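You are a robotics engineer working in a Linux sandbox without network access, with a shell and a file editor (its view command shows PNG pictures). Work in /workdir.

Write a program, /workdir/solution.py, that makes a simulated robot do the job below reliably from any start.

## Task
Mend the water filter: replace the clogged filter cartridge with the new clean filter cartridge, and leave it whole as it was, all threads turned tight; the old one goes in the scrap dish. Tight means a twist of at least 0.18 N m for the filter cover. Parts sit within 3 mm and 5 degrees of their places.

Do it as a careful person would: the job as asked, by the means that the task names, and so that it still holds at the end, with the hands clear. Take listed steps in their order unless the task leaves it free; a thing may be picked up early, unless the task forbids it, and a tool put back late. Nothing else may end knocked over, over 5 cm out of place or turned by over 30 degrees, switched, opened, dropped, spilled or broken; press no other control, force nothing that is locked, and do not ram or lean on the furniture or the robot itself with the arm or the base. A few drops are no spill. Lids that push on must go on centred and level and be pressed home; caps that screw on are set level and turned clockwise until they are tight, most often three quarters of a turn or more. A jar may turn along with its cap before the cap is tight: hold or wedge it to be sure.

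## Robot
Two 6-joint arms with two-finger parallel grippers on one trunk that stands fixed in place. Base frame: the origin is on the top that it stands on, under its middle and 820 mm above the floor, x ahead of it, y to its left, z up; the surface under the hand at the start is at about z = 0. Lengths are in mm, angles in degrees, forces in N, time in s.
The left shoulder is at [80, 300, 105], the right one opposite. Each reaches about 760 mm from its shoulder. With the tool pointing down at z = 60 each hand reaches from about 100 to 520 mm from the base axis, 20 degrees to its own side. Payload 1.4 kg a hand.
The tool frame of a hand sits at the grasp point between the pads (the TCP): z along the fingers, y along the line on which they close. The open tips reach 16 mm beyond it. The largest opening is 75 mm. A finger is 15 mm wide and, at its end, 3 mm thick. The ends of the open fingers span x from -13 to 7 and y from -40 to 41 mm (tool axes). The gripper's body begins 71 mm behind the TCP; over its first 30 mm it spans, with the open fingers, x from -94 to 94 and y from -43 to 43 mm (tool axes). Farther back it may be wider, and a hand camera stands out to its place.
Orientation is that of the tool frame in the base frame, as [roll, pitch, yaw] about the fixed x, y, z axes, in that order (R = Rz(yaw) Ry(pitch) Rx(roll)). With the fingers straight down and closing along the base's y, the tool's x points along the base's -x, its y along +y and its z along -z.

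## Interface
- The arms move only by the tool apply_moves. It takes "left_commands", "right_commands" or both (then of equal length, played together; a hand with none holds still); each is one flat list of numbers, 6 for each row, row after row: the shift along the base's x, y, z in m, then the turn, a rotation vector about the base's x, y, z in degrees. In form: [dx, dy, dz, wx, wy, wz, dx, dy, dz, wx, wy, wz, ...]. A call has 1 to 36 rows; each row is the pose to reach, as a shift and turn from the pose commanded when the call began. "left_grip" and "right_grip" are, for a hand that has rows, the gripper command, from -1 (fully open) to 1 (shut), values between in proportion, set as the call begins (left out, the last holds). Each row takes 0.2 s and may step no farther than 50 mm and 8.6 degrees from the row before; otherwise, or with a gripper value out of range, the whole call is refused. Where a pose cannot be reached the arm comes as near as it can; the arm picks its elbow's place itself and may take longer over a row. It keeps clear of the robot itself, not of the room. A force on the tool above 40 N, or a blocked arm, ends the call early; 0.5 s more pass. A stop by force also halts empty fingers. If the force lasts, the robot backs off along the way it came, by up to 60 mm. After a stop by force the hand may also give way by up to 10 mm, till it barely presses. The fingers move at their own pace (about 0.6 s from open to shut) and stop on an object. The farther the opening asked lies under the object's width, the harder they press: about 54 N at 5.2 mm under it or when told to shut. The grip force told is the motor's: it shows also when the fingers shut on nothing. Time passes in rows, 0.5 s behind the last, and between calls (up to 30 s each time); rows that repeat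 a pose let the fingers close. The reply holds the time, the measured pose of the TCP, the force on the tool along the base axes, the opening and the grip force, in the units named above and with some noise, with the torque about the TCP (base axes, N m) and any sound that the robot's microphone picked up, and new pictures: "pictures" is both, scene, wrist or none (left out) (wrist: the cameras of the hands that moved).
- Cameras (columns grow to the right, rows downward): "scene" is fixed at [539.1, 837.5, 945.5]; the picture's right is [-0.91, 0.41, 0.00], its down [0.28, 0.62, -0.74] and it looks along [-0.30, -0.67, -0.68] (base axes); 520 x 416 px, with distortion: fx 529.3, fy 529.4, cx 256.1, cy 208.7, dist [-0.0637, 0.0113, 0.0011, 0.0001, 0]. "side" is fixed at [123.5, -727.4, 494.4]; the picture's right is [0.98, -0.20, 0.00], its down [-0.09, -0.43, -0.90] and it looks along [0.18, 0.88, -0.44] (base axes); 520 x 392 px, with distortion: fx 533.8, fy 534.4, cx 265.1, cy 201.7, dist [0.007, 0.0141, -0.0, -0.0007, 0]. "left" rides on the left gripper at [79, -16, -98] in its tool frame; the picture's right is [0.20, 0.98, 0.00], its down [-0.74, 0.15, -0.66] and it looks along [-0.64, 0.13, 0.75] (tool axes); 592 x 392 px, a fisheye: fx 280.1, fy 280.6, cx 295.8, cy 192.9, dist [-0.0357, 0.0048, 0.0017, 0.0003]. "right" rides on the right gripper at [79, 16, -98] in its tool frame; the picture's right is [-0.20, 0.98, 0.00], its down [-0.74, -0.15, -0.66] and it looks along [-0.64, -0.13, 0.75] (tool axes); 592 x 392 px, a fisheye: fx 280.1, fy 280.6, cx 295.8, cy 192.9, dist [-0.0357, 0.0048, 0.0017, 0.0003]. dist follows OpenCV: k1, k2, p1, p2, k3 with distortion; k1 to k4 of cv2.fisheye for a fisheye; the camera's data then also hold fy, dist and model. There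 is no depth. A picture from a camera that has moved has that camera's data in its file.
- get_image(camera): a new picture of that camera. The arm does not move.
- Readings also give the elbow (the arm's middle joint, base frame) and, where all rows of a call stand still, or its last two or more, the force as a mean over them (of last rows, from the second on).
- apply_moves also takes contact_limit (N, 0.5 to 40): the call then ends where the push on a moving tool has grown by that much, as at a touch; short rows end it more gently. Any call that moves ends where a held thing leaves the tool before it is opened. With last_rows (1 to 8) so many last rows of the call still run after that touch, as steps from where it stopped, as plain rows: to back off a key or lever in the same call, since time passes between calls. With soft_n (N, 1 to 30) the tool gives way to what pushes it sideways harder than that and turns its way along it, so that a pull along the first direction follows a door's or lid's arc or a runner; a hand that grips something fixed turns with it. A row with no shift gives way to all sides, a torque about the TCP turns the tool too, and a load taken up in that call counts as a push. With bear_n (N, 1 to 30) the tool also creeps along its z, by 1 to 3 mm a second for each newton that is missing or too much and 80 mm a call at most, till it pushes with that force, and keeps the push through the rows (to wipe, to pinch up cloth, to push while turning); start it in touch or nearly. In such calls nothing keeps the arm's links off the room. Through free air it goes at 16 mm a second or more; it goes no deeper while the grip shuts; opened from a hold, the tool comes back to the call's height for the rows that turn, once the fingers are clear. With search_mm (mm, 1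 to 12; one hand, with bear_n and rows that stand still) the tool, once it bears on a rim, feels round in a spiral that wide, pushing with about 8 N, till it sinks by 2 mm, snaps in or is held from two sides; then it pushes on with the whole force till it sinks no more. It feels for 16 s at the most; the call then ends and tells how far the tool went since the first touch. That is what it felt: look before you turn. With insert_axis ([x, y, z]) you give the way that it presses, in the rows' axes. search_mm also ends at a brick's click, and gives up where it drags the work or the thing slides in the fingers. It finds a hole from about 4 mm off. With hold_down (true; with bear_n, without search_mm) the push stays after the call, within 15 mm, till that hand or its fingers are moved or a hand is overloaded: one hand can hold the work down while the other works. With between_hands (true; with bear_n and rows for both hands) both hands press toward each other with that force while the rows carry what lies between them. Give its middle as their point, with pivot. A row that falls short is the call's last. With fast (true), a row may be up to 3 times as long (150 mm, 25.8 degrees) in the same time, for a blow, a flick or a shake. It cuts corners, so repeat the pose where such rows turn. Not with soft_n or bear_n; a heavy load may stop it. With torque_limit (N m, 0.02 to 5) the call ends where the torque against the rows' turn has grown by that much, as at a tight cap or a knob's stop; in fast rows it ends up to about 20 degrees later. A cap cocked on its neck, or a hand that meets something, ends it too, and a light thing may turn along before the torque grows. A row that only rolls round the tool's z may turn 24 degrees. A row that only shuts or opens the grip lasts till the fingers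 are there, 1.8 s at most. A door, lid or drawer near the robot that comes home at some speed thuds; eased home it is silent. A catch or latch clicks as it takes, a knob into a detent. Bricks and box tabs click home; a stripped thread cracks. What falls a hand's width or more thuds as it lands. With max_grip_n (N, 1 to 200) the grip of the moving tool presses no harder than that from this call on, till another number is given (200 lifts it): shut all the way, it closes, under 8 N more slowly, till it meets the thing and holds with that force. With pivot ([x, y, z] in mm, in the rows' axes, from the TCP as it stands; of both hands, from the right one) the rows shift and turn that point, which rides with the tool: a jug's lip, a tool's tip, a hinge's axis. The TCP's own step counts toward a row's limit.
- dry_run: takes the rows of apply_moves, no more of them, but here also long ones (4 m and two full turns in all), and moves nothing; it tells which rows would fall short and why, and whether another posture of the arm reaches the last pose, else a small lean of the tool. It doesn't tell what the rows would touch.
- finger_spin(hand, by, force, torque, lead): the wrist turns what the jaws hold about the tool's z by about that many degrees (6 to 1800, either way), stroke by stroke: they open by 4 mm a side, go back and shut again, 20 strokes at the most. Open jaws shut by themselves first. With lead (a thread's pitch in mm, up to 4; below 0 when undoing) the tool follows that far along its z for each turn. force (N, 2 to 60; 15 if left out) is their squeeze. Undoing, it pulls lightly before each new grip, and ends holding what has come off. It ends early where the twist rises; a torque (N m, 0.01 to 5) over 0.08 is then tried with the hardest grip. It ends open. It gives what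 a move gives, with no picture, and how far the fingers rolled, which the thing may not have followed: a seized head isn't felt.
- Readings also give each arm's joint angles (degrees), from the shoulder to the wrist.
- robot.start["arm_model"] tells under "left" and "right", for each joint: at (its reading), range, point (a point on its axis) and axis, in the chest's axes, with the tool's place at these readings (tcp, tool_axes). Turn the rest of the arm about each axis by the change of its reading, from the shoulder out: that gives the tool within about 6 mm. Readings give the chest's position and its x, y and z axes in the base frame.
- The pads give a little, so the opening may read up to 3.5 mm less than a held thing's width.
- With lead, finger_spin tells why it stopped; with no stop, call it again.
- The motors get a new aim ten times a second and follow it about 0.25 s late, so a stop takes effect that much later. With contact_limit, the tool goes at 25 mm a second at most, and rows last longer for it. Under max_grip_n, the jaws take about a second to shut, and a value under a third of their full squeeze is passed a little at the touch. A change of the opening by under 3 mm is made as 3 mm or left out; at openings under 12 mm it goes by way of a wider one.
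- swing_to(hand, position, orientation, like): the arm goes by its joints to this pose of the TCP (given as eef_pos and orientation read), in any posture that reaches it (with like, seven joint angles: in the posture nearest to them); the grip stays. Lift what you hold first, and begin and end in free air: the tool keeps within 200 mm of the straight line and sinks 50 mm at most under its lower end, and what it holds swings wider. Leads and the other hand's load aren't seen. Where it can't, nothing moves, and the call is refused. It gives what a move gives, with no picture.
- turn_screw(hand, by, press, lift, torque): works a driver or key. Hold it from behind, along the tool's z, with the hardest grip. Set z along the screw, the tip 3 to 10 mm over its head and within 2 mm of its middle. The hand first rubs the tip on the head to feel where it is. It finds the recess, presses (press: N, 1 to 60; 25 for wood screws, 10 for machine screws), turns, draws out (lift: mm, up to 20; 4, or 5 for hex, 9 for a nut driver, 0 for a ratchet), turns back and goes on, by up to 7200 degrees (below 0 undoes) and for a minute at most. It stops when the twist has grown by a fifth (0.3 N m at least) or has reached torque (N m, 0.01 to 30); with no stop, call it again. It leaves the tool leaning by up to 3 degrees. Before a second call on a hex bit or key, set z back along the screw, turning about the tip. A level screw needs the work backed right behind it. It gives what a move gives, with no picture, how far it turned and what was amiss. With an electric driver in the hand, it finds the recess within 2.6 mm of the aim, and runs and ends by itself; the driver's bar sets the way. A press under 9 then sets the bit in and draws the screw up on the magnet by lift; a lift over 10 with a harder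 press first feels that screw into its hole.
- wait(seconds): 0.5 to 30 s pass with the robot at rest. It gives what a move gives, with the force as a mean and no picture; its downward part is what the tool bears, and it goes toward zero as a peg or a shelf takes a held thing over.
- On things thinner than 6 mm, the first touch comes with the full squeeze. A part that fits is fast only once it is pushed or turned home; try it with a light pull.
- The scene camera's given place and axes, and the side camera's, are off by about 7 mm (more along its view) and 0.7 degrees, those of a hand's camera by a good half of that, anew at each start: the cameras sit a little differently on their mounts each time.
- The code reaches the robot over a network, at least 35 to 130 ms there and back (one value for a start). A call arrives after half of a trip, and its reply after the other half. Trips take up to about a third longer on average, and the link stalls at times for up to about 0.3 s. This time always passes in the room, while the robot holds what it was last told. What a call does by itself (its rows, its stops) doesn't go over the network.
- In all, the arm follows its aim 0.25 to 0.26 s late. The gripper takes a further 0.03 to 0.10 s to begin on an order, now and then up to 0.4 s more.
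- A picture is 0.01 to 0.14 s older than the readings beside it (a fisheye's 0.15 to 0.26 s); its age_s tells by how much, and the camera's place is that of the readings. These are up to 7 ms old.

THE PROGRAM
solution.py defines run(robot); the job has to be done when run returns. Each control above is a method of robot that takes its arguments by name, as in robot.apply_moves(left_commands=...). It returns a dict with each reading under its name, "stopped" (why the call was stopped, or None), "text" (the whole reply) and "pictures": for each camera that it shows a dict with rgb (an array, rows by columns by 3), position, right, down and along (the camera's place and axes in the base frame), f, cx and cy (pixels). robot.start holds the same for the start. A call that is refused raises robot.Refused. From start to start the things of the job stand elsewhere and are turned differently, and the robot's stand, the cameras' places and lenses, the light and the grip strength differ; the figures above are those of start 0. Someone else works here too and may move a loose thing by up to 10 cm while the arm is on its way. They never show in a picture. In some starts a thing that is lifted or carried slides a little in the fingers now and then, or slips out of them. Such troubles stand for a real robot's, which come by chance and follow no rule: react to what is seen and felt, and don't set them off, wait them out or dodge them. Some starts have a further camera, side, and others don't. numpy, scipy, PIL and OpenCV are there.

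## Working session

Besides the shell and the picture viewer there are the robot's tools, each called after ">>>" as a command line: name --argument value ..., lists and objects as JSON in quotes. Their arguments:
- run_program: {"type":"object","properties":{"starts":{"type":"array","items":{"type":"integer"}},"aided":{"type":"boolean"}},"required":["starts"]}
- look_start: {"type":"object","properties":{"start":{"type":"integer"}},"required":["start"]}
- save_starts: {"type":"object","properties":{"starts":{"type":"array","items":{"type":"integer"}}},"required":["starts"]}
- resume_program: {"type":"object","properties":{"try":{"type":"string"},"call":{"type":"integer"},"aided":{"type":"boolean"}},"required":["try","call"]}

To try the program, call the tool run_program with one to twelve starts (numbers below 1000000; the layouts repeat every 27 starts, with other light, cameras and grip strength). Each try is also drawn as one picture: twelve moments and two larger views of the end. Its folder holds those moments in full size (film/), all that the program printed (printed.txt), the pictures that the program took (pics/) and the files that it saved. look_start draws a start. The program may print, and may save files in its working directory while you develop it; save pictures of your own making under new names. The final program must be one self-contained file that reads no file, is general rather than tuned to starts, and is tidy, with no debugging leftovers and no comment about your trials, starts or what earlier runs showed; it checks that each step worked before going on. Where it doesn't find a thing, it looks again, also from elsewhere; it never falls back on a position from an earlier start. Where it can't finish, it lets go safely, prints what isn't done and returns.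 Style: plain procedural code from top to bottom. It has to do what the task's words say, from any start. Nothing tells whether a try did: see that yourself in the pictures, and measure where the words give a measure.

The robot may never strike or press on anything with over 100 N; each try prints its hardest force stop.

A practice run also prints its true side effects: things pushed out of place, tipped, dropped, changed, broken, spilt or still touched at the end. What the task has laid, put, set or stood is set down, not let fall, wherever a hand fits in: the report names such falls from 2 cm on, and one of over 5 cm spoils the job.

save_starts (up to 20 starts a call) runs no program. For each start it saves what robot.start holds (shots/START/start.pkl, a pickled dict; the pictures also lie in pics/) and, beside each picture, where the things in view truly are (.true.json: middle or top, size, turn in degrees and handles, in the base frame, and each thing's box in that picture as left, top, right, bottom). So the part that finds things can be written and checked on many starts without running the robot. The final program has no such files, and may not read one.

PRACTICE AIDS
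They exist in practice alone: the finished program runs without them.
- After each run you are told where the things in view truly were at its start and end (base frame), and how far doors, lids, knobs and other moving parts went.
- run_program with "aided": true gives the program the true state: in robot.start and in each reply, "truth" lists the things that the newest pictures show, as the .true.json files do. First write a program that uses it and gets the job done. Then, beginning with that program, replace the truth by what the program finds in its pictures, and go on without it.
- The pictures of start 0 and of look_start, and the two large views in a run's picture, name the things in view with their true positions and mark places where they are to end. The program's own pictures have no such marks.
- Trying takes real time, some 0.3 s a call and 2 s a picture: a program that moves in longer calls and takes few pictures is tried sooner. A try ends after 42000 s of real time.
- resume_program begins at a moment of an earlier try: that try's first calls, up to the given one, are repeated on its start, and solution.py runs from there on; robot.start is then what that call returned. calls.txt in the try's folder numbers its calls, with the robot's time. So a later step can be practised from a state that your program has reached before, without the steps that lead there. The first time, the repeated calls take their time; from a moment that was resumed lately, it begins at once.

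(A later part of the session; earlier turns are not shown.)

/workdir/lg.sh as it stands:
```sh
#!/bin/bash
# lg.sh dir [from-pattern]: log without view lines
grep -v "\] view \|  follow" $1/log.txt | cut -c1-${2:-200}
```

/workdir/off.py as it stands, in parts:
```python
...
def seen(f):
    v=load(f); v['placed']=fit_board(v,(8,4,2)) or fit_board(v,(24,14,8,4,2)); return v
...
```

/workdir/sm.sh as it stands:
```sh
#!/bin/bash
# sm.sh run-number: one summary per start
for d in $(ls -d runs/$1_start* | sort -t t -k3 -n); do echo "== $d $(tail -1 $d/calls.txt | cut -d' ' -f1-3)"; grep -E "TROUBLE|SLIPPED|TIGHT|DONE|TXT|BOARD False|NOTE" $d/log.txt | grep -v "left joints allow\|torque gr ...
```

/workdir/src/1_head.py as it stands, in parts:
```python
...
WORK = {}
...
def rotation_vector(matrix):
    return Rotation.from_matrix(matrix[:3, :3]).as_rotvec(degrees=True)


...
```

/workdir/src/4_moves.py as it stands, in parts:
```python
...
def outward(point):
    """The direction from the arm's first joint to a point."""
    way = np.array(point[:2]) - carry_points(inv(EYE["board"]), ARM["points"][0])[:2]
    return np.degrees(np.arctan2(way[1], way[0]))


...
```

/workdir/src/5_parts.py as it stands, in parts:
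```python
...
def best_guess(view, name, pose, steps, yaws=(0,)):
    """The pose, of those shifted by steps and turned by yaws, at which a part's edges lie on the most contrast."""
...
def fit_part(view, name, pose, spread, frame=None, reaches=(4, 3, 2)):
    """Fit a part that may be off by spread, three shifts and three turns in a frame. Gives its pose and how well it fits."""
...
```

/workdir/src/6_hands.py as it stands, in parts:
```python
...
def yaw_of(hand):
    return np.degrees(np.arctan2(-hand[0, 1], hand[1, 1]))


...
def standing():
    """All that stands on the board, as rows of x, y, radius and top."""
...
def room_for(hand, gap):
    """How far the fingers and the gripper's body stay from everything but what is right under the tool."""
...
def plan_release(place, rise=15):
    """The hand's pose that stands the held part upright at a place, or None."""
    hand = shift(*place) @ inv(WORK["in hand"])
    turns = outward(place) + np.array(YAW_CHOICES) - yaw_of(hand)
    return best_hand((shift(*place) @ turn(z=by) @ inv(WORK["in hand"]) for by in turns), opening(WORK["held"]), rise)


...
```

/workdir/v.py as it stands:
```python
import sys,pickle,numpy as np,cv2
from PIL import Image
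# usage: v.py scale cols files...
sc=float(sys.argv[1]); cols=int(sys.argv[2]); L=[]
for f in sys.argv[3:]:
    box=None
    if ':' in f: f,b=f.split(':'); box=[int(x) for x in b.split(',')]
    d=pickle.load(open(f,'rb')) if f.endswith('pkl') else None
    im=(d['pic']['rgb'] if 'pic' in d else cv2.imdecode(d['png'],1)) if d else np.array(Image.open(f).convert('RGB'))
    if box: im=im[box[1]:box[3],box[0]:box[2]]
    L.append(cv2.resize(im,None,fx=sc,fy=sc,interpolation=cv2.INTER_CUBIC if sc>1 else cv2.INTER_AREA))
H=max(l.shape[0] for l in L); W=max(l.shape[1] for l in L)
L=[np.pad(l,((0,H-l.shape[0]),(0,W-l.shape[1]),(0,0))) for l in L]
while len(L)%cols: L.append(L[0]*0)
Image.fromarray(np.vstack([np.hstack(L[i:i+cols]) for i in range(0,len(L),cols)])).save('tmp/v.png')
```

>>> run_program --starts '[1,2,3,4,5,6,7,12]' --aided true

```text
start 1: the program ran to its end; ended at 765 s after 493 calls; force stops 0; side effects: none; picture: runs/021_start1/film.png
truly, at the start (base frame, mm): clean filter cartridge middle [320.0, -202.0, 50.0], turned -97.0 degrees; filter cover middle [283.0, -89.0, 88.0], turned -97.0 degrees; filter scrap top [273.0, 186.0, 16.0], turned -97.0 degrees; hair dryer switch middle [386.0, 372.0, 48.0], turned to -0.0 degrees (shut 0.0, open 50.0); hair dryer middle [365.0, 341.0, 36.0], turned -97.0 degrees; roller heater switch middle [473.0, 238.0, 28.0], turned to -0.0 degrees (shut 0.0, open 50.0); curling wand cord middle [488.0, -354.0, 49.0]; toothbrush charger middle [504.0, -309.0, 17.0], turned -97.0 degrees; roller heater lid middle [551.0, 304.0, 102.0], turned to -0.0 degrees (shut 0.0, open 95.0); nail lamp button middle [514.0, -185.0, 109.0], slid to -0.0 (shut 0.0, open 3.0); hot roller middle [400.0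, 428.0, 30.0], turned 83.0 degrees; roller heater middle [551.0, 304.0, 35.0], turned -97.0 degrees; sprung minus contact middle [443.0, -443.0, 24.0], slid to -0.0 (shut 0.0, open 4.0); rechargeable cell middle [320.0, -420.0, 8.0], turned -77.0 degrees; scrap dish middle [273.0, 186.0, 22.0], turned -97.0 degrees; battery charger middle [456.0, -445.0, 14.0], turned -97.0 degrees
truly, at the end (base frame, mm): clean filter cartridge middle [283.0, -90.0, 68.0], turned -81.0 degrees; filter cover middle [283.0, -89.0, 88.0], turned 81.0 degrees; clogged filter cartridge middle [262.0, 168.0, 54.0], turned -71.0 degrees; filter scrap top [273.0, 186.0, 16.0], turned -97.0 degrees; water filter housing middle [283.0, -89.0, 38.0], turned -100.0 degrees; water filter work board middle [287.0, -17.0, 15.0], turned -97.0 degrees; hair dryer middle [365.0, 341.0, 36.0], turned -97.0 degrees; hair dryer switch middle [386.0, 372.0, 48.0], turned to -0.0 degrees (shut 0.0, open 50.0); hot roller middle [400.0, 428.0, 30.0], turned 83.0 degrees; nail lamp button middle [514.0, -185.0, 109.0], slid to -0.0 (shut 0.0, open 3.0); wax heat dial middle [428.0, 92.0, 40.0], turned to 0.0 degrees (shut 0.0, open 140.0); nail lamp middle [500.0, -128.0, 53.0], turned -97.0 degrees; cleaner start button middle [484.0, 509.0, 25.0], slid to -0.0 (shut 0.0, open 3.0); roller heater lid middle [551.0, 304.0, 102.0], turned to -0.0 degrees (shut 0.0, open 95.0); scrap dish middle [273.0, 186.0, 22.0], turned -97.0 degrees; roller heater switch middle [473.0, 238.0, 28.0], turned to -0.0 degrees (shut 0.0, open 50.0)
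truly, parts that move: hair dryer switch turns from 0 (shut) to 50 (open) degrees: -0 at the start, -0 to -0 on the way, -0 at the end; roller heater switch turns from 0 (shut) to 50 (open) degrees: -0 at the start, -0 to -0 on the way, -0 at the end; roller heater lid turns from 0 (shut) to 95 (open) degrees: -0 at the start, -0 to -0 on the way, -0 at the end; nail lamp button slides from 0 (shut) to 3 (open) mm: -0 at the start, -0 to -0 on the way, -0 at the end; sprung minus contact slides from 0 (shut) to 4 (open) mm: -0 at the start, -0 to -0 on the way, -0 at the end; curling wand switch turns from 0 (shut) to 50 (open) degrees: -0 at the start, -0 to -0 on the way, -0 at the end; cleaner start button slides from 0 (shut) to 3 (open) mm: -0 at the start, -0 to -0 on the way, -0 at the end; ultrasonic cleaner lid turns from 0 (shut) to 100 (open) degrees: -0 at the start, -0 to -0 on the way, -0 at the end

start 2: the program ran to its end; ended at 595 s after 401 calls; force stops 0; side effects: none; picture: runs/021_start2/film.png
truly, at the start (base frame, mm): clean filter cartridge middle [360.0, -192.0, 50.0], turned -88.0 degrees; filter cover middle [307.0, -85.0, 88.0], turned -88.0 degrees; filter scrap top [256.0, 186.0, 16.0], turned -88.0 degrees; roller heater switch middle [447.0, 266.0, 28.0], turned to -0.0 degrees (shut 0.0, open 50.0); hair dryer switch middle [342.0, 386.0, 48.0], turned to -0.0 degrees (shut 0.0, open 50.0); roller heater lid middle [514.0, 343.0, 102.0], turned to -0.0 degrees (shut 0.0, open 95.0); hair dryer middle [325.0, 353.0, 36.0], turned -88.0 degrees; roller heater middle [515.0, 343.0, 35.0], turned -88.0 degrees; rechargeable cell middle [392.0, -407.0, 8.0], turned -68.0 degrees; curling wand cord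 middle [549.0, -318.0, 49.0]; hot roller middle [347.0, 443.0, 30.0], turned 92.0 degrees; curling wand switch middle [286.0, -409.0, 44.0], turned to -0.0 degrees (shut 0.0, open 50.0); wax heat dial middle [424.0, 115.0, 40.0], turned to 0.0 degrees (shut 0.0, open 140.0); toothbrush charger middle [557.0, -271.0, 17.0], turned -88.0 degrees; scrap dish middle [256.0, 186.0, 22.0], turned -88.0 degrees; battery charger middle [529.0, -412.0, 14.0], turned -88.0 degrees
truly, at the end (base frame, mm): clean filter cartridge middle [306.0, -85.0, 68.0], turned -66.0 degrees; mesh strainer middle [307.0, -85.0, 95.0], turned -82.0 degrees; filter gasket middle [305.0, -85.0, 102.0], turned -98.0 degrees; filter cover middle [343.0, 48.0, 51.0], turned 96.0 degrees; clogged filter cartridge middle [250.0, 165.0, 54.0], turned -58.0 degrees; filter scrap top [257.0, 186.0, 16.0], turned -88.0 degrees; hair dryer switch middle [342.0, 386.0, 48.0], turned to -0.0 degrees (shut 0.0, open 50.0); hair dryer middle [325.0, 353.0, 36.0], turned -88.0 degrees; wax heat dial middle [424.0, 115.0, 40.0], turned to 0.0 degrees (shut 0.0, open 140.0); hot roller middle [347.0, 443.0, 30.0], turned 92.0 degrees; water filter work board middle [300.0, -13.0, 15.0], turned -88.0 degrees; water filter housing middle [307.0, -85.0, 38.0], turned -86.0 degrees; scrap dish middle [257.0, 186.0, 22.0], turned -88.0 degrees; wax warmer middle [512.0, 118.0, 38.0], turned -88.0 degrees; roller heater lid middle [514.0, 343.0, 102.0], turned to -0.0 degrees (shut 0.0, open 95.0); roller heater switch middle [447.0, 266.0, 28.0], turned to -0.0 degrees (shut 0.0, open 50.0)
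truly, parts that move: roller heater switch turns from 0 (shut) to 50 (open) degrees: -0 at the start, -0 to -0 on the way, -0 at the end; hair dryer switch turns from 0 (shut) to 50 (open) degrees: -0 at the start, -0 to -0 on the way, -0 at the end; roller heater lid turns from 0 (shut) to 95 (open) degrees: -0 at the start, -0 to -0 on the way, -0 at the end; curling wand switch turns from 0 (shut) to 50 (open) degrees: -0 at the start, -0 to -0 on the way, -0 at the end; wax heat dial turns from 0 (shut) to 140 (open) degrees: 0 at the start, 0 to 0 on the way, 0 at the end; nail lamp button slides from 0 (shut) to 3 (open) mm: -0 at the start, -0 to -0 on the way, -0 at the end; cleaner start button slides from 0 (shut) to 3 (open) mm: -0 at the start, -0 to -0 on the way, -0 at the end; ultrasonic cleaner lid turns from 0 (shut) to 100 (open) degrees: -0 at the start, -0 to -0 on the way, -0 at the end

start 3: the program ran to its end; ended at 802 s after 492 calls; force stops 0; side effects: none; picture: runs/021_start3/film.png
truly, at the start (base frame, mm): clean filter cartridge middle [353.0, -157.0, 50.0], turned -89.0 degrees; filter cover middle [301.0, -49.0, 88.0], turned -89.0 degrees; filter scrap top [253.0, 222.0, 16.0], turned -89.0 degrees; roller heater switch middle [445.0, 300.0, 28.0], turned to -0.0 degrees (shut 0.0, open 50.0); rechargeable cell middle [382.0, -372.0, 8.0], turned -69.0 degrees; roller heater lid middle [513.0, 376.0, 102.0], turned to -0.0 degrees (shut 0.0, open 95.0); hair dryer switch middle [340.0, 421.0, 48.0], turned to -0.0 degrees (shut 0.0, open 50.0); curling wand cord middle [540.0, -285.0, 49.0]; wax heat dial middle [420.0, 150.0, 40.0], turned to 0.0 degrees (shut 0.0, open 140.0); curling wand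 switch middle [277.0, -373.0, 44.0], turned to -0.0 degrees (shut 0.0, open 50.0); hair dryer middle [324.0, 388.0, 36.0], turned -89.0 degrees; roller heater middle [514.0, 376.0, 35.0], turned -89.0 degrees; battery charger middle [520.0, -379.0, 14.0], turned -89.0 degrees; scrap dish middle [253.0, 222.0, 22.0], turned -89.0 degrees; wax warmer middle [508.0, 151.0, 38.0], turned -89.0 degrees; toothbrush charger middle [549.0, -238.0, 17.0], turned -89.0 degrees
truly, at the end (base frame, mm): clean filter cartridge middle [300.0, -49.0, 68.0], turned -68.0 degrees; filter cover middle [301.0, -49.0, 88.0], turned 128.0 degrees; clogged filter cartridge middle [247.0, 204.0, 54.0], turned -64.0 degrees; filter scrap top [253.0, 222.0, 16.0], turned -89.0 degrees; water filter housing middle [301.0, -49.0, 38.0], turned -92.0 degrees; water filter work board middle [295.0, 22.0, 15.0], turned -89.0 degrees; hair dryer switch middle [340.0, 421.0, 48.0], turned to -0.0 degrees (shut 0.0, open 50.0); hair dryer middle [324.0, 388.0, 36.0], turned -89.0 degrees; hot roller middle [347.0, 478.0, 30.0], turned 91.0 degrees; roller heater lid middle [513.0, 376.0, 102.0], turned to -0.0 degrees (shut 0.0, open 95.0); roller heater switch middle [445.0, 300.0, 28.0], turned to -0.0 degrees (shut 0.0, open 50.0); nail lamp button middle [542.0, -113.0, 109.0], slid to -0.0 (shut 0.0, open 3.0); wax heat dial middle [420.0, 150.0, 40.0], turned to 0.0 degrees (shut 0.0, open 140.0); scrap dish middle [253.0, 222.0, 22.0], turned -89.0 degrees; nail lamp middle [521.0, -59.0, 53.0], turned -89.0 degrees; cleaner start button middle [419.0, 570.0, 25.0], slid to -0.0 (shut 0.0, open 3.0)
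truly, parts that move: roller heater switch turns from 0 (shut) to 50 (open) degrees: -0 at the start, -0 to -0 on the way, -0 at the end; roller heater lid turns from 0 (shut) to 95 (open) degrees: -0 at the start, -0 to -0 on the way, -0 at the end; hair dryer switch turns from 0 (shut) to 50 (open) degrees: -0 at the start, -0 to -0 on the way, -0 at the end; wax heat dial turns from 0 (shut) to 140 (open) degrees: 0 at the start, 0 to 0 on the way, 0 at the end; curling wand switch turns from 0 (shut) to 50 (open) degrees: -0 at the start, -0 to -0 on the way, -0 at the end; nail lamp button slides from 0 (shut) to 3 (open) mm: -0 at the start, -0 to -0 on the way, -0 at the end; cleaner start button slides from 0 (shut) to 3 (open) mm: -0 at the start, -0 to -0 on the way, -0 at the end; ultrasonic cleaner lid turns from 0 (shut) to 100 (open) degrees: -0 at the start, -0 to -0 on the way, -0 at the end

start 4: the program ran to its end; ended at 820 s after 483 calls; force stops 0; side effects: none; picture: runs/021_start4/film.png
truly, at the start (base frame, mm): clean filter cartridge middle [360.0, -124.0, 50.0], turned -86.0 degrees; filter cover middle [303.0, -20.0, 88.0], turned -86.0 degrees; filter scrap top [240.0, 248.0, 16.0], turned -86.0 degrees; roller heater switch middle [427.0, 337.0, 28.0], turned to -0.0 degrees (shut 0.0, open 50.0); rechargeable cell middle [401.0, -338.0, 8.0], turned -66.0 degrees; curling wand switch middle [296.0, -344.0, 44.0], turned to -0.0 degrees (shut 0.0, open 50.0); wax heat dial middle [410.0, 185.0, 40.0], turned to 0.0 degrees (shut 0.0, open 140.0); roller heater lid middle [491.0, 417.0, 102.0], turned to -0.0 degrees (shut 0.0, open 95.0); sprung minus contact middle [526.0, -338.0, 24.0], slid to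 -0.0 (shut 0.0, open 4.0); wax warmer middle [498.0, 192.0, 38.0], turned -86.0 degrees; curling wand middle [308.0, -444.0, 18.0], turned -86.0 degrees; curling wand cord middle [554.0, -242.0, 49.0]; battery charger middle [539.0, -337.0, 14.0], turned -86.0 degrees; roller heater middle [491.0, 417.0, 35.0], turned -86.0 degrees; hair dryer switch middle [316.0, 452.0, 48.0], turned to -0.0 degrees (shut 0.0, open 50.0); scrap dish middle [240.0, 248.0, 22.0], turned -86.0 degrees
truly, at the end (base frame, mm): clean filter cartridge middle [302.0, -21.0, 68.0], turned -73.0 degrees; filter cover middle [303.0, -20.0, 88.0], turned 85.0 degrees; clogged filter cartridge middle [232.0, 227.0, 54.0], turned -60.0 degrees; filter scrap top [240.0, 248.0, 16.0], turned -86.0 degrees; water filter housing middle [303.0, -20.0, 38.0], turned -89.0 degrees; water filter work board middle [292.0, 52.0, 15.0], turned -86.0 degrees; hair dryer switch middle [316.0, 452.0, 48.0], turned to -0.0 degrees (shut 0.0, open 50.0); hair dryer middle [301.0, 418.0, 36.0], turned -86.0 degrees; roller heater lid middle [491.0, 417.0, 102.0], turned to -0.0 degrees (shut 0.0, open 95.0); hot roller middle [319.0, 510.0, 30.0], turned 94.0 degrees; roller heater switch middle [427.0, 337.0, 28.0], turned to -0.0 degrees (shut 0.0, open 50.0); scrap dish middle [240.0, 248.0, 22.0], turned -86.0 degrees; nail lamp button middle [547.0, -70.0, 109.0], slid to -0.0 (shut 0.0, open 3.0); wax heat dial middle [410.0, 185.0, 40.0], turned to 0.0 degrees (shut 0.0, open 140.0); roller heater middle [491.0, 417.0, 35.0], turned -86.0 degrees; nail lamp middle [523.0, -17.0, 53.0], turned -86.0 degrees
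truly, parts that move: roller heater switch turns from 0 (shut) to 50 (open) degrees: -0 at the start, -0 to -0 on the way, -0 at the end; curling wand switch turns from 0 (shut) to 50 (open) degrees: -0 at the start, -0 to -0 on the way, -0 at the end; wax heat dial turns from 0 (shut) to 140 (open) degrees: 0 at the start, 0 to 0 on the way, 0 at the end; roller heater lid turns from 0 (shut) to 95 (open) degrees: -0 at the start, -0 to -0 on the way, -0 at the end; sprung minus contact slides from 0 (shut) to 4 (open) mm: -0 at the start, -0 to -0 on the way, -0 at the end; hair dryer switch turns from 0 (shut) to 50 (open) degrees: -0 at the start, -0 to -0 on the way, -0 at the end; lavender oil bottle pump slides from 0 (shut) to 14 (open) mm: -0 at the start, -0 to -0 on the way, -0 at the end; cleaner start button slides from 0 (shut) to 3 (open) mm: -0 at the start, -0 to -0 on the way, -0 at the end

start 5: the program ran to its end; ended at 334 s after 197 calls; force stops 0; side effects: none; picture: runs/021_start5/film.png
truly, at the start (base frame, mm): clean filter cartridge middle [373.0, -121.0, 50.0], turned -84.0 degrees; filter cover middle [312.0, -18.0, 88.0], turned -84.0 degrees; filter scrap top [242.0, 248.0, 16.0], turned -84.0 degrees; roller heater switch middle [426.0, 342.0, 28.0], turned to -0.0 degrees (shut 0.0, open 50.0); rechargeable cell middle [420.0, -333.0, 8.0], turned -64.0 degrees; curling wand switch middle [315.0, -343.0, 44.0], turned to -0.0 degrees (shut 0.0, open 50.0); wax heat dial middle [414.0, 190.0, 40.0], turned to 0.0 degrees (shut 0.0, open 140.0); roller heater lid middle [487.0, 424.0, 102.0], turned to -0.0 degrees (shut 0.0, open 95.0); wax warmer middle [501.0, 199.0, 38.0], turned -84.0 degrees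; curling wand middle [330.0, -442.0, 18.0], turned -84.0 degrees; sprung minus contact middle [544.0, -329.0, 24.0], slid to -0.0 (shut 0.0, open 4.0); roller heater middle [488.0, 424.0, 35.0], turned -84.0 degrees; battery charger middle [557.0, -328.0, 14.0], turned -84.0 degrees; curling wand cord middle [570.0, -233.0, 49.0]; scrap dish middle [242.0, 248.0, 22.0], turned -84.0 degrees; hair dryer switch middle [312.0, 454.0, 48.0], turned to -0.0 degrees (shut 0.0, open 50.0)
truly, at the end (base frame, mm): clean filter cartridge middle [374.0, -122.0, 50.0], turned -81.0 degrees; mesh strainer middle [312.0, -18.0, 95.0], turned -81.0 degrees; filter gasket middle [299.0, -122.0, 15.0], turned -108.0 degrees; filter cover middle [251.0, 96.0, 51.0], turned 126.0 degrees; clogged filter cartridge middle [312.0, -18.0, 68.0], turned -81.0 degrees; filter scrap top [242.0, 248.0, 16.0], turned -84.0 degrees; water filter housing middle [312.0, -18.0, 38.0], turned -81.0 degrees; water filter work board middle [300.0, 53.0, 15.0], turned -84.0 degrees; hair dryer switch middle [312.0, 454.0, 48.0], turned to -0.0 degrees (shut 0.0, open 50.0); hair dryer middle [298.0, 420.0, 36.0], turned -84.0 degrees; roller heater lid middle [487.0, 424.0, 102.0], turned to -0.0 degrees (shut 0.0, open 95.0); roller heater switch middle [426.0, 342.0, 28.0], turned to -0.0 degrees (shut 0.0, open 50.0); hot roller middle [313.0, 512.0, 30.0], turned 96.0 degrees; scrap dish middle [242.0, 248.0, 22.0], turned -84.0 degrees; nail lamp button middle [557.0, -62.0, 109.0], slid to -0.0 (shut 0.0, open 3.0); roller heater middle [488.0, 424.0, 35.0], turned -84.0 degrees
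truly, parts that move: roller heater switch turns from 0 (shut) to 50 (open) degrees: -0 at the start, -0 to -0 on the way, -0 at the end; curling wand switch turns from 0 (shut) to 50 (open) degrees: -0 at the start, -0 to -0 on the way, -0 at the end; wax heat dial turns from 0 (shut) to 140 (open) degrees: 0 at the start, 0 to 0 on the way, 0 at the end; roller heater lid turns from 0 (shut) to 95 (open) degrees: -0 at the start, -0 to -0 on the way, -0 at the end; sprung minus contact slides from 0 (shut) to 4 (open) mm: -0 at the start, -0 to -0 on the way, -0 at the end; hair dryer switch turns from 0 (shut) to 50 (open) degrees: -0 at the start, -0 to -0 on the way, -0 at the end; lavender oil bottle pump slides from 0 (shut) to 14 (open) mm: -0 at the start, -0 to -0 on the way, -0 at the end; cleaner start button slides from 0 (shut) to 3 (open) mm: -0 at the start, -0 to -0 on the way, -0 at the end

start 6: the program ran to its end; ended at 874 s after 549 calls; force stops 0; side effects: none; picture: runs/021_start6/film.png
truly, at the start (base frame, mm): clean filter cartridge middle [351.0, -168.0, 50.0], turned -91.0 degrees; filter cover middle [303.0, -59.0, 88.0], turned -91.0 degrees; filter scrap top [264.0, 213.0, 16.0], turned -91.0 degrees; roller heater switch middle [458.0, 285.0, 28.0], turned to -0.0 degrees (shut 0.0, open 50.0); hair dryer switch middle [358.0, 410.0, 48.0], turned to -0.0 degrees (shut 0.0, open 50.0); roller heater lid middle [529.0, 359.0, 102.0], turned to -0.0 degrees (shut 0.0, open 95.0); rechargeable cell middle [373.0, -385.0, 8.0], turned -71.0 degrees; hair dryer middle [340.0, 377.0, 36.0], turned -91.0 degrees; curling wand cord middle [534.0, -303.0, 49.0]; roller heater middle [530.0, 359.0, 35.0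], turned -91.0 degrees; curling wand switch middle [268.0, -382.0, 44.0], turned to -0.0 degrees (shut 0.0, open 50.0); wax heat dial middle [428.0, 136.0, 40.0], turned to 0.0 degrees (shut 0.0, open 140.0); scrap dish middle [264.0, 213.0, 22.0], turned -91.0 degrees; toothbrush charger middle [545.0, -256.0, 17.0], turned -91.0 degrees; battery charger middle [510.0, -396.0, 14.0], turned -91.0 degrees; hot roller middle [366.0, 467.0, 30.0], turned 89.0 degrees
truly, at the end (base frame, mm): clean filter cartridge middle [302.0, -60.0, 68.0], turned -73.0 degrees; filter cover middle [303.0, -59.0, 88.0], turned 126.0 degrees; clogged filter cartridge middle [260.0, 197.0, 54.0], turned -65.0 degrees; filter scrap top [264.0, 213.0, 16.0], turned -91.0 degrees; water filter housing middle [303.0, -59.0, 38.0], turned -94.0 degrees; water filter work board middle [299.0, 13.0, 15.0], turned -91.0 degrees; hair dryer switch middle [358.0, 410.0, 48.0], turned to -0.0 degrees (shut 0.0, open 50.0); hair dryer middle [340.0, 377.0, 36.0], turned -91.0 degrees; hot roller middle [366.0, 467.0, 30.0], turned 89.0 degrees; roller heater lid middle [529.0, 359.0, 102.0], turned to -0.0 degrees (shut 0.0, open 95.0); roller heater switch middle [458.0, 285.0, 28.0], turned to -0.0 degrees (shut 0.0, open 50.0); nail lamp button middle [542.0, -131.0, 109.0], slid to -0.0 (shut 0.0, open 3.0); wax heat dial middle [428.0, 136.0, 40.0], turned to 0.0 degrees (shut 0.0, open 140.0); scrap dish middle [264.0, 213.0, 22.0], turned -91.0 degrees; nail lamp middle [523.0, -76.0, 53.0], turned -91.0 degrees; cleaner start button middle [442.0, 555.0, 25.0], slid to -0.0 (shut 0.0, open 3.0)
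truly, parts that move: roller heater switch turns from 0 (shut) to 50 (open) degrees: -0 at the start, -0 to -0 on the way, -0 at the end; hair dryer switch turns from 0 (shut) to 50 (open) degrees: -0 at the start, -0 to -0 on the way, -0 at the end; roller heater lid turns from 0 (shut) to 95 (open) degrees: -0 at the start, -0 to -0 on the way, -0 at the end; curling wand switch turns from 0 (shut) to 50 (open) degrees: -0 at the start, -0 to -0 on the way, -0 at the end; wax heat dial turns from 0 (shut) to 140 (open) degrees: 0 at the start, 0 to 0 on the way, 0 at the end; nail lamp button slides from 0 (shut) to 3 (open) mm: -0 at the start, -0 to -0 on the way, -0 at the end; cleaner start button slides from 0 (shut) to 3 (open) mm: -0 at the start, -0 to -0 on the way, -0 at the end; ultrasonic cleaner lid turns from 0 (shut) to 100 (open) degrees: -0 at the start, -0 to -0 on the way, -0 at the end

start 7: the program ran to its end; ended at 491 s after 308 calls; force stops 0; side effects: filter cartridge is still touched; picture: runs/021_start7/film.png
truly, at the start (base frame, mm): clean filter cartridge middle [330.0, -217.0, 50.0], turned -96.0 degrees; filter cover middle [290.0, -105.0, 88.0], turned -96.0 degrees; filter scrap top [274.0, 170.0, 16.0], turned -96.0 degrees; hair dryer switch middle [384.0, 358.0, 48.0], turned to -0.0 degrees (shut 0.0, open 50.0); hair dryer middle [364.0, 327.0, 36.0], turned -96.0 degrees; roller heater switch middle [473.0, 226.0, 28.0], turned to -0.0 degrees (shut 0.0, open 50.0); curling wand cord middle [501.0, -366.0, 49.0]; hot roller middle [397.0, 414.0, 30.0], turned 84.0 degrees; roller heater lid middle [550.0, 294.0, 102.0], turned to -0.0 degrees (shut 0.0, open 95.0); nail lamp button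 middle [523.0, -196.0, 109.0], slid to -0.0 (shut 0.0, open 3.0); toothbrush charger middle [515.0, -321.0, 17.0], turned -96.0 degrees; roller heater middle [551.0, 294.0, 35.0], turned -96.0 degrees; rechargeable cell middle [334.0, -435.0, 8.0], turned -76.0 degrees; scrap dish middle [274.0, 170.0, 22.0], turned -96.0 degrees; sprung minus contact middle [457.0, -456.0, 24.0], slid to -0.0 (shut 0.0, open 4.0); battery charger middle [470.0, -457.0, 14.0], turned -96.0 degrees
truly, at the end (base frame, mm): clean filter cartridge middle [290.0, -105.0, 98.0], turned -65.0 degrees; mesh strainer middle [235.0, -12.0, 17.0], turned -70.0 degrees; filter gasket middle [261.0, -203.0, 15.0], turned -123.0 degrees; filter cover middle [337.0, 15.0, 51.0], turned 86.0 degrees; clogged filter cartridge middle [266.0, 154.0, 54.0], turned -65.0 degrees; filter scrap top [274.0, 170.0, 16.0], turned -96.0 degrees; water filter housing middle [290.0, -105.0, 38.0], turned -93.0 degrees; water filter work board middle [293.0, -33.0, 15.0], turned -96.0 degrees; hair dryer switch middle [384.0, 358.0, 48.0], turned to -0.0 degrees (shut 0.0, open 50.0); hair dryer middle [364.0, 327.0, 36.0], turned -96.0 degrees; hot roller middle [397.0, 414.0, 30.0], turned 84.0 degrees; wax heat dial middle [431.0, 79.0, 40.0], turned to 0.0 degrees (shut 0.0, open 140.0); nail lamp button middle [523.0, -196.0, 109.0], slid to -0.0 (shut 0.0, open 3.0); nail lamp middle [508.0, -139.0, 53.0], turned -96.0 degrees; cleaner start button middle [479.0, 497.0, 25.0], slid to -0.0 (shut 0.0, open 3.0); roller heater lid middle [550.0, 294.0, 102.0], turned to -0.0 degrees (shut 0.0, open 95.0)
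truly, parts that move: hair dryer switch turns from 0 (shut) to 50 (open) degrees: -0 at the start, -0 to -0 on the way, -0 at the end; roller heater switch turns from 0 (shut) to 50 (open) degrees: -0 at the start, -0 to -0 on the way, -0 at the end; roller heater lid turns from 0 (shut) to 95 (open) degrees: -0 at the start, -0 to -0 on the way, -0 at the end; nail lamp button slides from 0 (shut) to 3 (open) mm: -0 at the start, -0 to -0 on the way, -0 at the end; sprung minus contact slides from 0 (shut) to 4 (open) mm: -0 at the start, -0 to -0 on the way, -0 at the end; curling wand switch turns from 0 (shut) to 50 (open) degrees: -0 at the start, -0 to -0 on the way, -0 at the end; cleaner start button slides from 0 (shut) to 3 (open) mm: -0 at the start, -0 to -0 on the way, -0 at the end; ultrasonic cleaner lid turns from 0 (shut) to 100 (open) degrees: -0 at the start, -0 to -0 on the way, -0 at the end

start 12: the program ran to its end; ended at 772 s after 494 calls; force stops 0; side effects: none; picture: runs/021_start12/film.png
truly, at the start (base frame, mm): clean filter cartridge middle [284.0, -162.0, 50.0], turned -93.0 degrees; filter cover middle [240.0, -51.0, 88.0], turned -93.0 degrees; filter scrap top [210.0, 222.0, 16.0], turned -93.0 degrees; curling wand cord middle [463.0, -302.0, 49.0]; roller heater switch middle [406.0, 288.0, 28.0], turned to -0.0 degrees (shut 0.0, open 50.0); roller heater lid middle [480.0, 359.0, 102.0], turned to -0.0 degrees (shut 0.0, open 95.0); toothbrush charger middle [475.0, -256.0, 17.0], turned -93.0 degrees; sprung minus contact middle [423.0, -394.0, 24.0], slid to -0.0 (shut 0.0, open 4.0); roller heater middle [480.0, 359.0, 35.0], turned -93.0 degrees; battery charger middle [436.0, -394.0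, 14.0], turned -93.0 degrees; rechargeable cell middle [299.0, -379.0, 8.0], turned -73.0 degrees; hair dryer switch middle [311.0, 416.0, 48.0], turned to -0.0 degrees (shut 0.0, open 50.0); battery charger cord middle [560.0, -349.0, 86.0]; nail lamp button middle [476.0, -131.0, 109.0], slid to -0.0 (shut 0.0, open 3.0); wax heat dial middle [372.0, 139.0, 40.0], turned to 0.0 degrees (shut 0.0, open 140.0); wax warmer middle [459.0, 135.0, 38.0], turned -93.0 degrees
truly, at the end (base frame, mm): clean filter cartridge middle [240.0, -52.0, 68.0], turned -74.0 degrees; filter cover middle [240.0, -51.0, 88.0], turned 121.0 degrees; clogged filter cartridge middle [205.0, 200.0, 54.0], turned -68.0 degrees; filter scrap top [210.0, 222.0, 16.0], turned -93.0 degrees; water filter housing middle [240.0, -51.0, 38.0], turned -96.0 degrees; water filter work board middle [238.0, 21.0, 15.0], turned -93.0 degrees; hair dryer switch middle [311.0, 416.0, 48.0], turned to -0.0 degrees (shut 0.0, open 50.0); hair dryer middle [292.0, 384.0, 36.0], turned -93.0 degrees; hot roller middle [321.0, 472.0, 30.0], turned 87.0 degrees; roller heater lid middle [480.0, 359.0, 102.0], turned to -0.0 degrees (shut 0.0, open 95.0); roller heater switch middle [406.0, 288.0, 28.0], turned to -0.0 degrees (shut 0.0, open 50.0); nail lamp button middle [476.0, -131.0, 109.0], slid to -0.0 (shut 0.0, open 3.0); wax heat dial middle [372.0, 139.0, 40.0], turned to 0.0 degrees (shut 0.0, open 140.0); roller heater middle [480.0, 359.0, 35.0], turned -93.0 degrees; nail lamp middle [459.0, -75.0, 53.0], turned -93.0 degrees; cleaner start button middle [399.0, 559.0, 25.0], slid to -0.0 (shut 0.0, open 3.0)
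truly, parts that move: roller heater switch turns from 0 (shut) to 50 (open) degrees: -0 at the start, -0 to -0 on the way, -0 at the end; roller heater lid turns from 0 (shut) to 95 (open) degrees: -0 at the start, -0 to -0 on the way, -0 at the end; sprung minus contact slides from 0 (shut) to 4 (open) mm: -0 at the start, -0 to -0 on the way, -0 at the end; hair dryer switch turns from 0 (shut) to 50 (open) degrees: -0 at the start, -0 to -0 on the way, -0 at the end; nail lamp button slides from 0 (shut) to 3 (open) mm: -0 at the start, -0 to -0 on the way, -0 at the end; wax heat dial turns from 0 (shut) to 140 (open) degrees: 0 at the start, 0 to 0 on the way, 0 at the end; curling wand switch turns from 0 (shut) to 50 (open) degrees: -0 at the start, -0 to -0 on the way, -0 at the end; cleaner start button slides from 0 (shut) to 3 (open) mm: -0 at the start, -0 to -0 on the way, -0 at the end
```

```bash
cd /workdir && ./sm.sh 021; for s in 2 5 7; do echo "#### $s"; ./lg.sh runs/021_start$s 170 | grep -v "   trim" | tail -16; done
```

```text
== runs/021_start1 493 764.7 s
[760 c488] TIGHT True
[762 c491] DONE [-0.24  0.11 49.6 ]
== runs/021_start2 401 594.6 s
[586 c394] TXT apply_moves stopped in row 8 (right hand): the held thing left the tool; the commanded pose is now the measured one
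[589 c395] SLIPPED cover [ 41.74 133.77 114.55] 0.0
== runs/021_start3 492 801.6 s
[796 c487] TIGHT True
[798 c490] DONE [-0.16  0.1  49.72]
== runs/021_start4 483 819.9 s
[814 c478] TIGHT True
[817 c481] DONE [-0.25  0.31 49.77]
== runs/021_start5 197 334.0 s
[324 c190] TXT apply_moves stopped in row 5 (right hand): the held thing left the tool; the commanded pose is now the measured one
[328 c191] SLIPPED strainer [ -0.49   0.41 115.97] 0.0
== runs/021_start6 549 873.8 s
[868 c544] TIGHT True
[871 c547] DONE [-0.01  0.07 49.8 ]
== runs/021_start7 308 491.3 s
== runs/021_start12 494 771.8 s
[767 c489] TIGHT True
[769 c492] DONE [-0.23 -0.06 49.67]
#### 2
[547 c362] miss [-1.17 -0.31 -2.14] 0.9963165427016266
[550 c365] check_hold -> 0.94 gasket in hand [-0.9 -0.2 18.4] world [  0.1   1.1 111.6]r[ 1. -1. 15.]
[550 c365] miss [1.01 0.88 0.33] 0.16903876649538194
[559 c372] check_hold -> 0.92 gasket in hand [-1.2 -0.2 18.9] world [ -1.    0.3 111.2]r[ 1. -1. 15.]
[559 c372] miss [-0.12  0.14 -0.02] 0.0747945362852151
[563 c374] sunk to [-0.73 -0.03 97.16] [-1.1, -1.9, 6.2]
[563 c374] release [-0.73 -0.03 97.16] (np.float64(-0.8291251013421488), np.float64(0.1499519414576102), 99.0) [-1.1, -1.9, 6.2]
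[568 c379] spot_part gasket -> [-1.4 -0.  99. ]r[ 0. -0. -0.]
[568 c379] let_go -> None
[577 c386] spot_part cover -> [ 34.9 127.5  12. ]r[-0. -0.  4.]
[586 c393] check_hold -> 0.69 cover in hand [ 6.9 -0.  43.3] world [ 34.8 127.4  12.2]r[-0. -0.  5.]
[586 c393] pick_up cover -> None
[586 c393] miss [ 34.61 126.52 -57.  ] 2.2248437537648056
[586 c394] TXT apply_moves stopped in row 8 (right hand): the held thing left the tool; the commanded pose is now the measured one
[586 c394] STOPPED stopped in row 8 (right hand): the held thing left the tool; the commanded pose is now the measured one
[589 c395] SLIPPED cover [ 41.74 133.77 114.55] 0.0
#### 5
[241 c121] release [-50.38 121.23  12.36] [-50.38 121.23  12.  ] [-2.7, -3.6, 1.7]
[246 c126] spot_part cover -> None
[246 c126] let_go -> None
[255 c133] spot_part gasket -> [-0.1 -0.4 99. ]r[ 0. -0. -0.]
[274 c148] check_hold -> 0.68 gasket in hand [-2.2 -0.1 17.4] world [ 0.9 -1.1 99. ]r[ 0. -0. -0.]
[274 c148] pick_up gasket -> None
[283 c155] check_hold -> 0.93 gasket in hand [-2.7 -0.1 17.9] world [-28.9 -99.2  35.9]r[  0.  -0. -30.]
[294 c163] release [ -24.06 -101.35   15.69] [ -24.06 -101.35   12.  ] [-4.3, -1.9, 6.3]
[299 c168] spot_part gasket -> [ -23.9 -102.2   12. ]r[-0.  0.  0.]
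[299 c168] let_go -> None
[310 c177] spot_part strainer -> [ 0.4 -0.6 90. ]r[ 0. -0. -0.]
[324 c189] check_hold -> 0.89 strainer in hand [-0.5  0.2 18.4] world [-0.3  0.4 90.2]r[ 0. -0.  0.]
[324 c189] pick_up strainer -> None
[324 c190] TXT apply_moves stopped in row 5 (right hand): the held thing left the tool; the commanded pose is now the measured one
[324 c190] STOPPED stopped in row 5 (right hand): the held thing left the tool; the commanded pose is now the measured one
[328 c191] SLIPPED strainer [ -0.49   0.41 115.97] 0.0
#### 7
[411 c251] miss [-0.89 -1.09 -4.38] 1.0264063015991125
[417 c256] check_hold -> 0.36 new cartridge in hand [ 3.1  0.1 58.5] world [ 0.3 -0.6 67.6]r[ 0. -1. 24.]
[417 c256] miss [ 0.32 -0.62 -1.56] 0.4597898082508404
[421 c258] sunk to [-1.03 -1.83 49.24] [-1.2, -1.1, -0.3]
[436 c268] miss [-1.74 -1.34 -1.27] 2.893368821536109
[439 c271] check_hold -> 0.39 new cartridge in hand [ 3.1  0.1 58.5] world [-0.9 -0.9 65.6]r[ 0. -1. 25.]
[439 c271] miss [-0.91 -0.95 -3.56] 0.8532514434919589
[442 c274] check_hold -> 0.36 new cartridge in hand [ 3.1  0.1 58.5] world [ 0.3  0.3 69.4]r[ 1. -1. 24.]
[442 c274] miss [0.22 0.24 0.22] 0.1983034867325305
[446 c276] sunk to [-1.11 -1.22 50.78] [-1.0, -0.3, 0.2]
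[461 c286] miss [-1.95 -1.36 -2.57] 2.9179549091799974
[464 c289] check_hold -> 0.38 new cartridge in hand [ 3.1  0.1 58.5] world [-1.4 -1.3 65.4]r[ 0. -0. 25.]
[464 c289] miss [-1.45 -1.37 -3.8 ] 0.9099203170204858
[472 c296] check_hold -> 0.33 new cartridge in hand [ 3.1  0.1 58.5] world [ 0.4 -0.1 69.4]r[ 1. -1. 25.]
[472 c296] miss [ 0.36 -0.13  0.2 ] 0.2520386267071292
[476 c298] sunk to [-1.19 -1.16 50.54] [-1.1, -0.3, 0.6]
```

```bash
cd /workdir && sed -n '/pick_up new cartridge/,$p' runs/021_start7/log.txt | grep -v "   trim" | head -22 | cut -c1-230; grep -B3 "pick_up new" runs/021_start7/log.txt | cut -c1-230; echo; sed -n '/pick_up gasket/,/let_go/p' runs/021_start5/log.txt | cut -c1-200; tail -4 runs/021_start5/log.txt | cut -c1-250; tail -4 runs/021_start2/log.txt | cut -c1-250
```

```text
[402 c244] pick_up new cartridge -> None
[402 c244] miss [  52.35 -109.96  -57.32] 2.253325720147486
[405 c246]   follow 7 free d [ -0.  -0. -21.  21.  -0.  -0.] e [-0.06  0.21  0.54 -0.05 -0.02 -0.06] mm [-1.4 -0.7 -3. ] lag [0.39 1.32 1.12 0.72 0.58 0.83]
[408 c248]   follow 9 free d [24.  2. -4. -0. -0. -1.] e [ 0.23  0.13  0.39 -0.08 -0.2   0.19] mm [-1.9  0.9 -2.2] lag [0.37 1.31 1.16 0.72 0.58 0.86]
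[411 c250]   follow 5 free d [-0. -1.  9. -8.  0. -0.] e [-0.16  0.67  0.21 -0.04  0.18  0.1 ] mm [ 0.4 -1.3 -4.1] lag [0.37 1.36 1.14 0.71 0.58 0.86]
[411 c251] view 32 by line_up tool [ -1.3  -3.  123.5] gap 40.6 clean:[290, -105, 97]t1 mesh strainer:[235, -12, 17]t0 gasket:[261, -203, 15]t0 cover:[337, 15, 51]t0 clogged:[266, 154, 54]t0 housing:[291, -105, 38]t0
[411 c251] check_hold -> 0.41 new cartridge in hand [ 3.1  0.1 58.5] world [-0.9 -1.  64.8]r[ 0. -0. 24.]
[411 c251] miss [-0.89 -1.09 -4.38] 1.0264063015991125
[414 c253]   follow 6 PRESS d [ 0. -1.  0. -0.  0.  0.] e [ 0.19  0.44 -0.03  0.07 -0.08  0.09] mm [-0.8  1.  -2. ] lag [0.37 1.36 1.14 0.71 0.58 0.86]
[417 c255]   follow 6 PRESS d [0. 0. 0. 0. 0. 0.] e [-0.04 -0.04  0.01 -0.07 -0.13 -0.04] mm [0.1 0.2 0.1] lag [0.37 1.36 1.14 0.71 0.58 0.86]
[417 c256] view 33 by line_up tool [ -2.3  -1.3 125.7] gap 40.6 clean:[291, -105, 100]t2 mesh strainer:[235, -12, 17]t0 gasket:[261, -203, 15]t0 cover:[337, 15, 51]t0 clogged:[266, 154, 54]t0 housing:[291, -105, 38]t0
[417 c256] check_hold -> 0.36 new cartridge in hand [ 3.1  0.1 58.5] world [ 0.3 -0.6 67.6]r[ 0. -1. 24.]
[417 c256] miss [ 0.32 -0.62 -1.56] 0.4597898082508404
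[421 c258]   follow 9 PRESS d [0. 4. 0. 0. 0. 0.] e [-0.01  0.   -0.05 -0.17 -0.08 -0.01] mm [0.6 0.7 0. ] lag [0.37 1.36 1.14 0.71 0.58 0.86]
[421 c258] sunk to [-1.03 -1.83 49.24] [-1.2, -1.1, -0.3]
[424 c260]   follow 5 PRESS d [-0. -2.  6. -6. -0. -0.] e [ 0.09 -0.1  -0.66  0.81  0.01 -0.02] mm [-0.5  0.1  3.5] lag [0.37 1.36 1.14 0.71 0.58 0.86]
[427 c262]   follow 6 PRESS d [0. 2. 0. 0. 0. 0.] e [ 0.07 -1.36 -0.69  0.59  0.09  0.17] mm [0.7 0.9 9.5] lag [0.37 1.36 1.14 0.71 0.58 0.86]
[430 c264]   follow 6 PRESS d [0. 2. 0. 0. 0. 0.] e [-0.01 -1.59 -0.41  0.35 -0.01 -0.01] mm [0.7 0.5 9.5] lag [0.37 1.36 1.14 0.71 0.58 0.86]
[433 c266]   follow 6 PRESS d [0. 2. 0. 0. 0. 0.] e [ 0.   -1.72 -0.24  0.23 -0.    0.  ] mm [0.5 0.4 9.4] lag [0.37 1.36 1.14 0.71 0.58 0.86]
[436 c268]   follow 9 PRESS d [-0. -0. -7.  8. -0. -0.] e [-0.1   0.09  0.16 -0.05 -0.1  -0.1 ] mm [-0.1 -0.5 -1.1] lag [0.37 1.36 1.14 0.71 0.58 0.86]
[436 c268] miss [-1.74 -1.34 -1.27] 2.893368821536109
[439 c270]   follow 5 free d [-0. -3.  3. -3.  0. -0.] e [-0.    0.57  0.13  0.09  0.03  0.08] mm [-0.5 -0.5 -3.2] lag [0.37 1.42 1.12 0.72 0.58 0.86]
[399 c241]    trim [-0.58 -0.21 -0.24] [False False False] [0.03 0.03 0.  ]
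[402 c244] view 31 by pick_up tool [  51.2 -110.5   70.5] gap 40.6 clean:[332, -219, 50]t0 mesh strainer:[235, -12, 17]t0 gasket:[261, -203, 15]t0 cover:[337, 15, 51]t0 housing:[291, -105, 38]t0
[402 c244] check_hold -> 0.83 new cartridge in hand [ 3.1  0.1 58.5] world [  52.4 -109.9   11.9]r[ 0. -0.  0.]
[402 c244] pick_up new cartridge -> None

[274 c148] pick_up gasket -> None
[277 c150]   follow 5 free d [-0.  1. -5.  5. -0. -0.] e [ 0.02 -0.24  0.7  -0.06  0.07 -0.08] mm [-1.5 -1.9 -1.4] lag [0.34 1.3  1.09 0.98 0.68 0.66]
[280 c152]   follow 8 free d [-12. -20.  26.  -6.   1.  18.] e [-0.18  0.28  0.1  -0.02  0.12 -0.29] mm [ 0.7 -1.3 -1.8] lag [0.32 1.33 1.08 0.98 0.68 0.69]
[283 c154]   follow 6 free d [  0.   2.  16. -18.  -0.   0.] e [ 0.26  0.14  0.34 -0.17 -0.03  0.04] mm [-1.9  0.4 -2.1] lag [0.32 1.31 1.04 0.96 0.68 0.69]
[283 c155] view 19 by stand_down tool [-34.9 -98.5  52.2] gap 24.3 clean:[373, -121, 50]t0 mesh strainer:[312, -19, 95]t0 gasket:[292, -119, 40]t1 cover:[251, 96, 51]t0 clogged:[312, -19, 68]t0 housin
[283 c155] check_hold -> 0.93 gasket in hand [-2.7 -0.1 17.9] world [-28.9 -99.2  35.9]r[  0.  -0. -30.]
[286 c157]   follow 5 free d [ 0.  2.  3. -4. -0.  0.] e [ 0.03 -0.14  0.05  0.24  0.11 -0.02] mm [-0.9 -0.8  0.5] lag [0.32 1.33 1.03 0.99 0.68 0.69]
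[288 c159]   follow 5 PRESS d [0. 2. 0. 0. 0. 0.] e [-0.12 -1.46 -0.27 -0.04  0.31 -0.02] mm [3.8 1.  7.9] lag [0.32 1.33 1.03 0.99 0.68 0.69]
[291 c161]   follow 5 PRESS d [0. 2. 0. 0. 0. 0.] e [ 0.1  -1.29 -0.39  0.06  0.63  0.01] mm [3.7 1.2 7.6] lag [0.32 1.33 1.03 0.99 0.68 0.69]
[294 c163]   follow 5 PRESS d [0. 2. 0. 0. 0. 0.] e [ 0.01 -1.3  -0.39  0.05  0.66 -0.08] mm [4.1 0.8 7.7] lag [0.32 1.33 1.03 0.99 0.68 0.69]
[294 c163] release [ -24.06 -101.35   15.69] [ -24.06 -101.35   12.  ] [-4.3, -1.9, 6.3]
[299 c167]   follow 5 free d [-0. -1. -3.  5. -0. -0.] e [0.   0.41 0.05 0.21 0.06 0.03] mm [-1.1 -1.  -2.1] lag [0.32 1.37 1.04 0.97 0.68 0.69]
[299 c168] view 20 by let_go tool [ -27.5 -102.6   54.3] gap 39.4 clean:[374, -122, 50]t0 mesh strainer:[312, -19, 95]t0 gasket:[299, -122, 15]t0 cover:[251, 96, 51]t0 clogged:[312, -19, 68]t0 housing
[328 c191] SLIPPED strainer [ -0.49   0.41 115.97] 0.0
[331 c194] view 23 by run tool [ -1.7  -0.9 134.3] gap 74.8 clean:[374, -122, 50]t0 mesh strainer:[312, -18, 95]t0 gasket:[299, -122, 15]t0 cover:[251, 96, 51]t0 clogged:[312, -18, 68]t0 housing:[312, -18, 38]t0 scrap dish:[242, 248, 22]t0
[334 c196]   follow 5 free d [-0. -4. -3.  1. -0.  0.] e [-0.11 -0.02  0.24  0.11  0.11  0.01] mm [ 0.  -1.6 -0.9] lag [0.32 1.42 1.1  0.95 0.7  0.69]
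[334 c197] view 24 by run tool [ -0.7  -1.2 169.2] gap 74.8 clean:[374, -122, 50]t0 mesh strainer:[312, -18, 95]t0 gasket:[299, -122, 15]t0 cover:[251, 96, 51]t0 clogged:[312, -18, 68]t0 housing:[312, -18, 38]t0 scrap dish:[242, 248, 22]t0
[589 c395] SLIPPED cover [ 41.74 133.77 114.55] 0.0
[592 c398] view 51 by run tool [ 37.5 129.8 158.1] gap 75.0 clean:[306, -85, 68]t0 mesh strainer:[307, -85, 95]t0 gasket:[305, -85, 102]t0 cover:[343, 48, 51]t0 clogged:[250, 165, 54]t0 housing:[307, -85, 38]t0 scrap dish:[257, 186, 22]t0
[595 c400]   follow 5 free d [  1.   0.  -3.  -0.  -3. -19.] e [ 0.08 -0.06  0.67 -0.09 -0.07  0.05] mm [-1.5 -0.5 -2.6] lag [0.35 1.32 1.03 0.64 0.76 0.77]
[595 c401] view 52 by run tool [ 40.2 133.3 167.3] gap 75.0 clean:[306, -85, 68]t0 mesh strainer:[307, -85, 95]t0 gasket:[305, -85, 102]t0 cover:[343, 48, 51]t0 clogged:[250, 165, 54]t0 housing:[307, -85, 38]t0 scrap dish:[257, 186, 22]t0
```

```bash
cd /workdir && cat > t5.py <<'EOF'
from off import *
v=seen('runs/021_start5/w019.pkl'); h=plan_release((-28.7,-98.4,12)); print(h[:3,3],yaw_of(h),outward(h[:3,3]),room_for(h,39)); print(standing())
v=seen('runs/021_start5/w016.pkl'); p=WORK['at']['cover']; print(p[:3,3],rotation_vector(p),v['share'])
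steps = np.mgrid[-7:7.1:0.7, -7:7.1:0.7, 0:1].reshape(3, -1).T
g=best_guess(v,'cover',p,steps,range(-30,30,5)); f,s=fit_part(v,'cover',g,[2,2,0,.5,.5,5]); print(f[:3,3],s)
EOF
python3 t5.py; python3 v.py 1 2 runs/021_start5/w016.pkl runs/021_start5/w019.pkl runs/021_start5/w023.pkl runs/021_start7/w032.pkl
```

```text
[-32.12 -97.87  29.16] -7.88025095553804 32.547091251301595 18.834798596836706
[[   0.      0.     29.     64.  ]
 [   0.      0.     55.     22.7 ]
 [ -44.    272.7    70.     32.  ]
 [ -25.1  -163.8    15.     29.  ]
 [ -77.3   -93.5     9.     29.  ]
 [ -50.38  121.23   32.     90.  ]
 [   0.      0.     21.    106.  ]
 [   0.      0.     21.     99.  ]
 [  50.3  -109.11   21.     88.  ]]
[-50.38 121.23  12.  ] [ 0.   0.  29.5] (np.int64(132), 211)
[-49.24 120.8   12.  ] 0.5294117647058824
```

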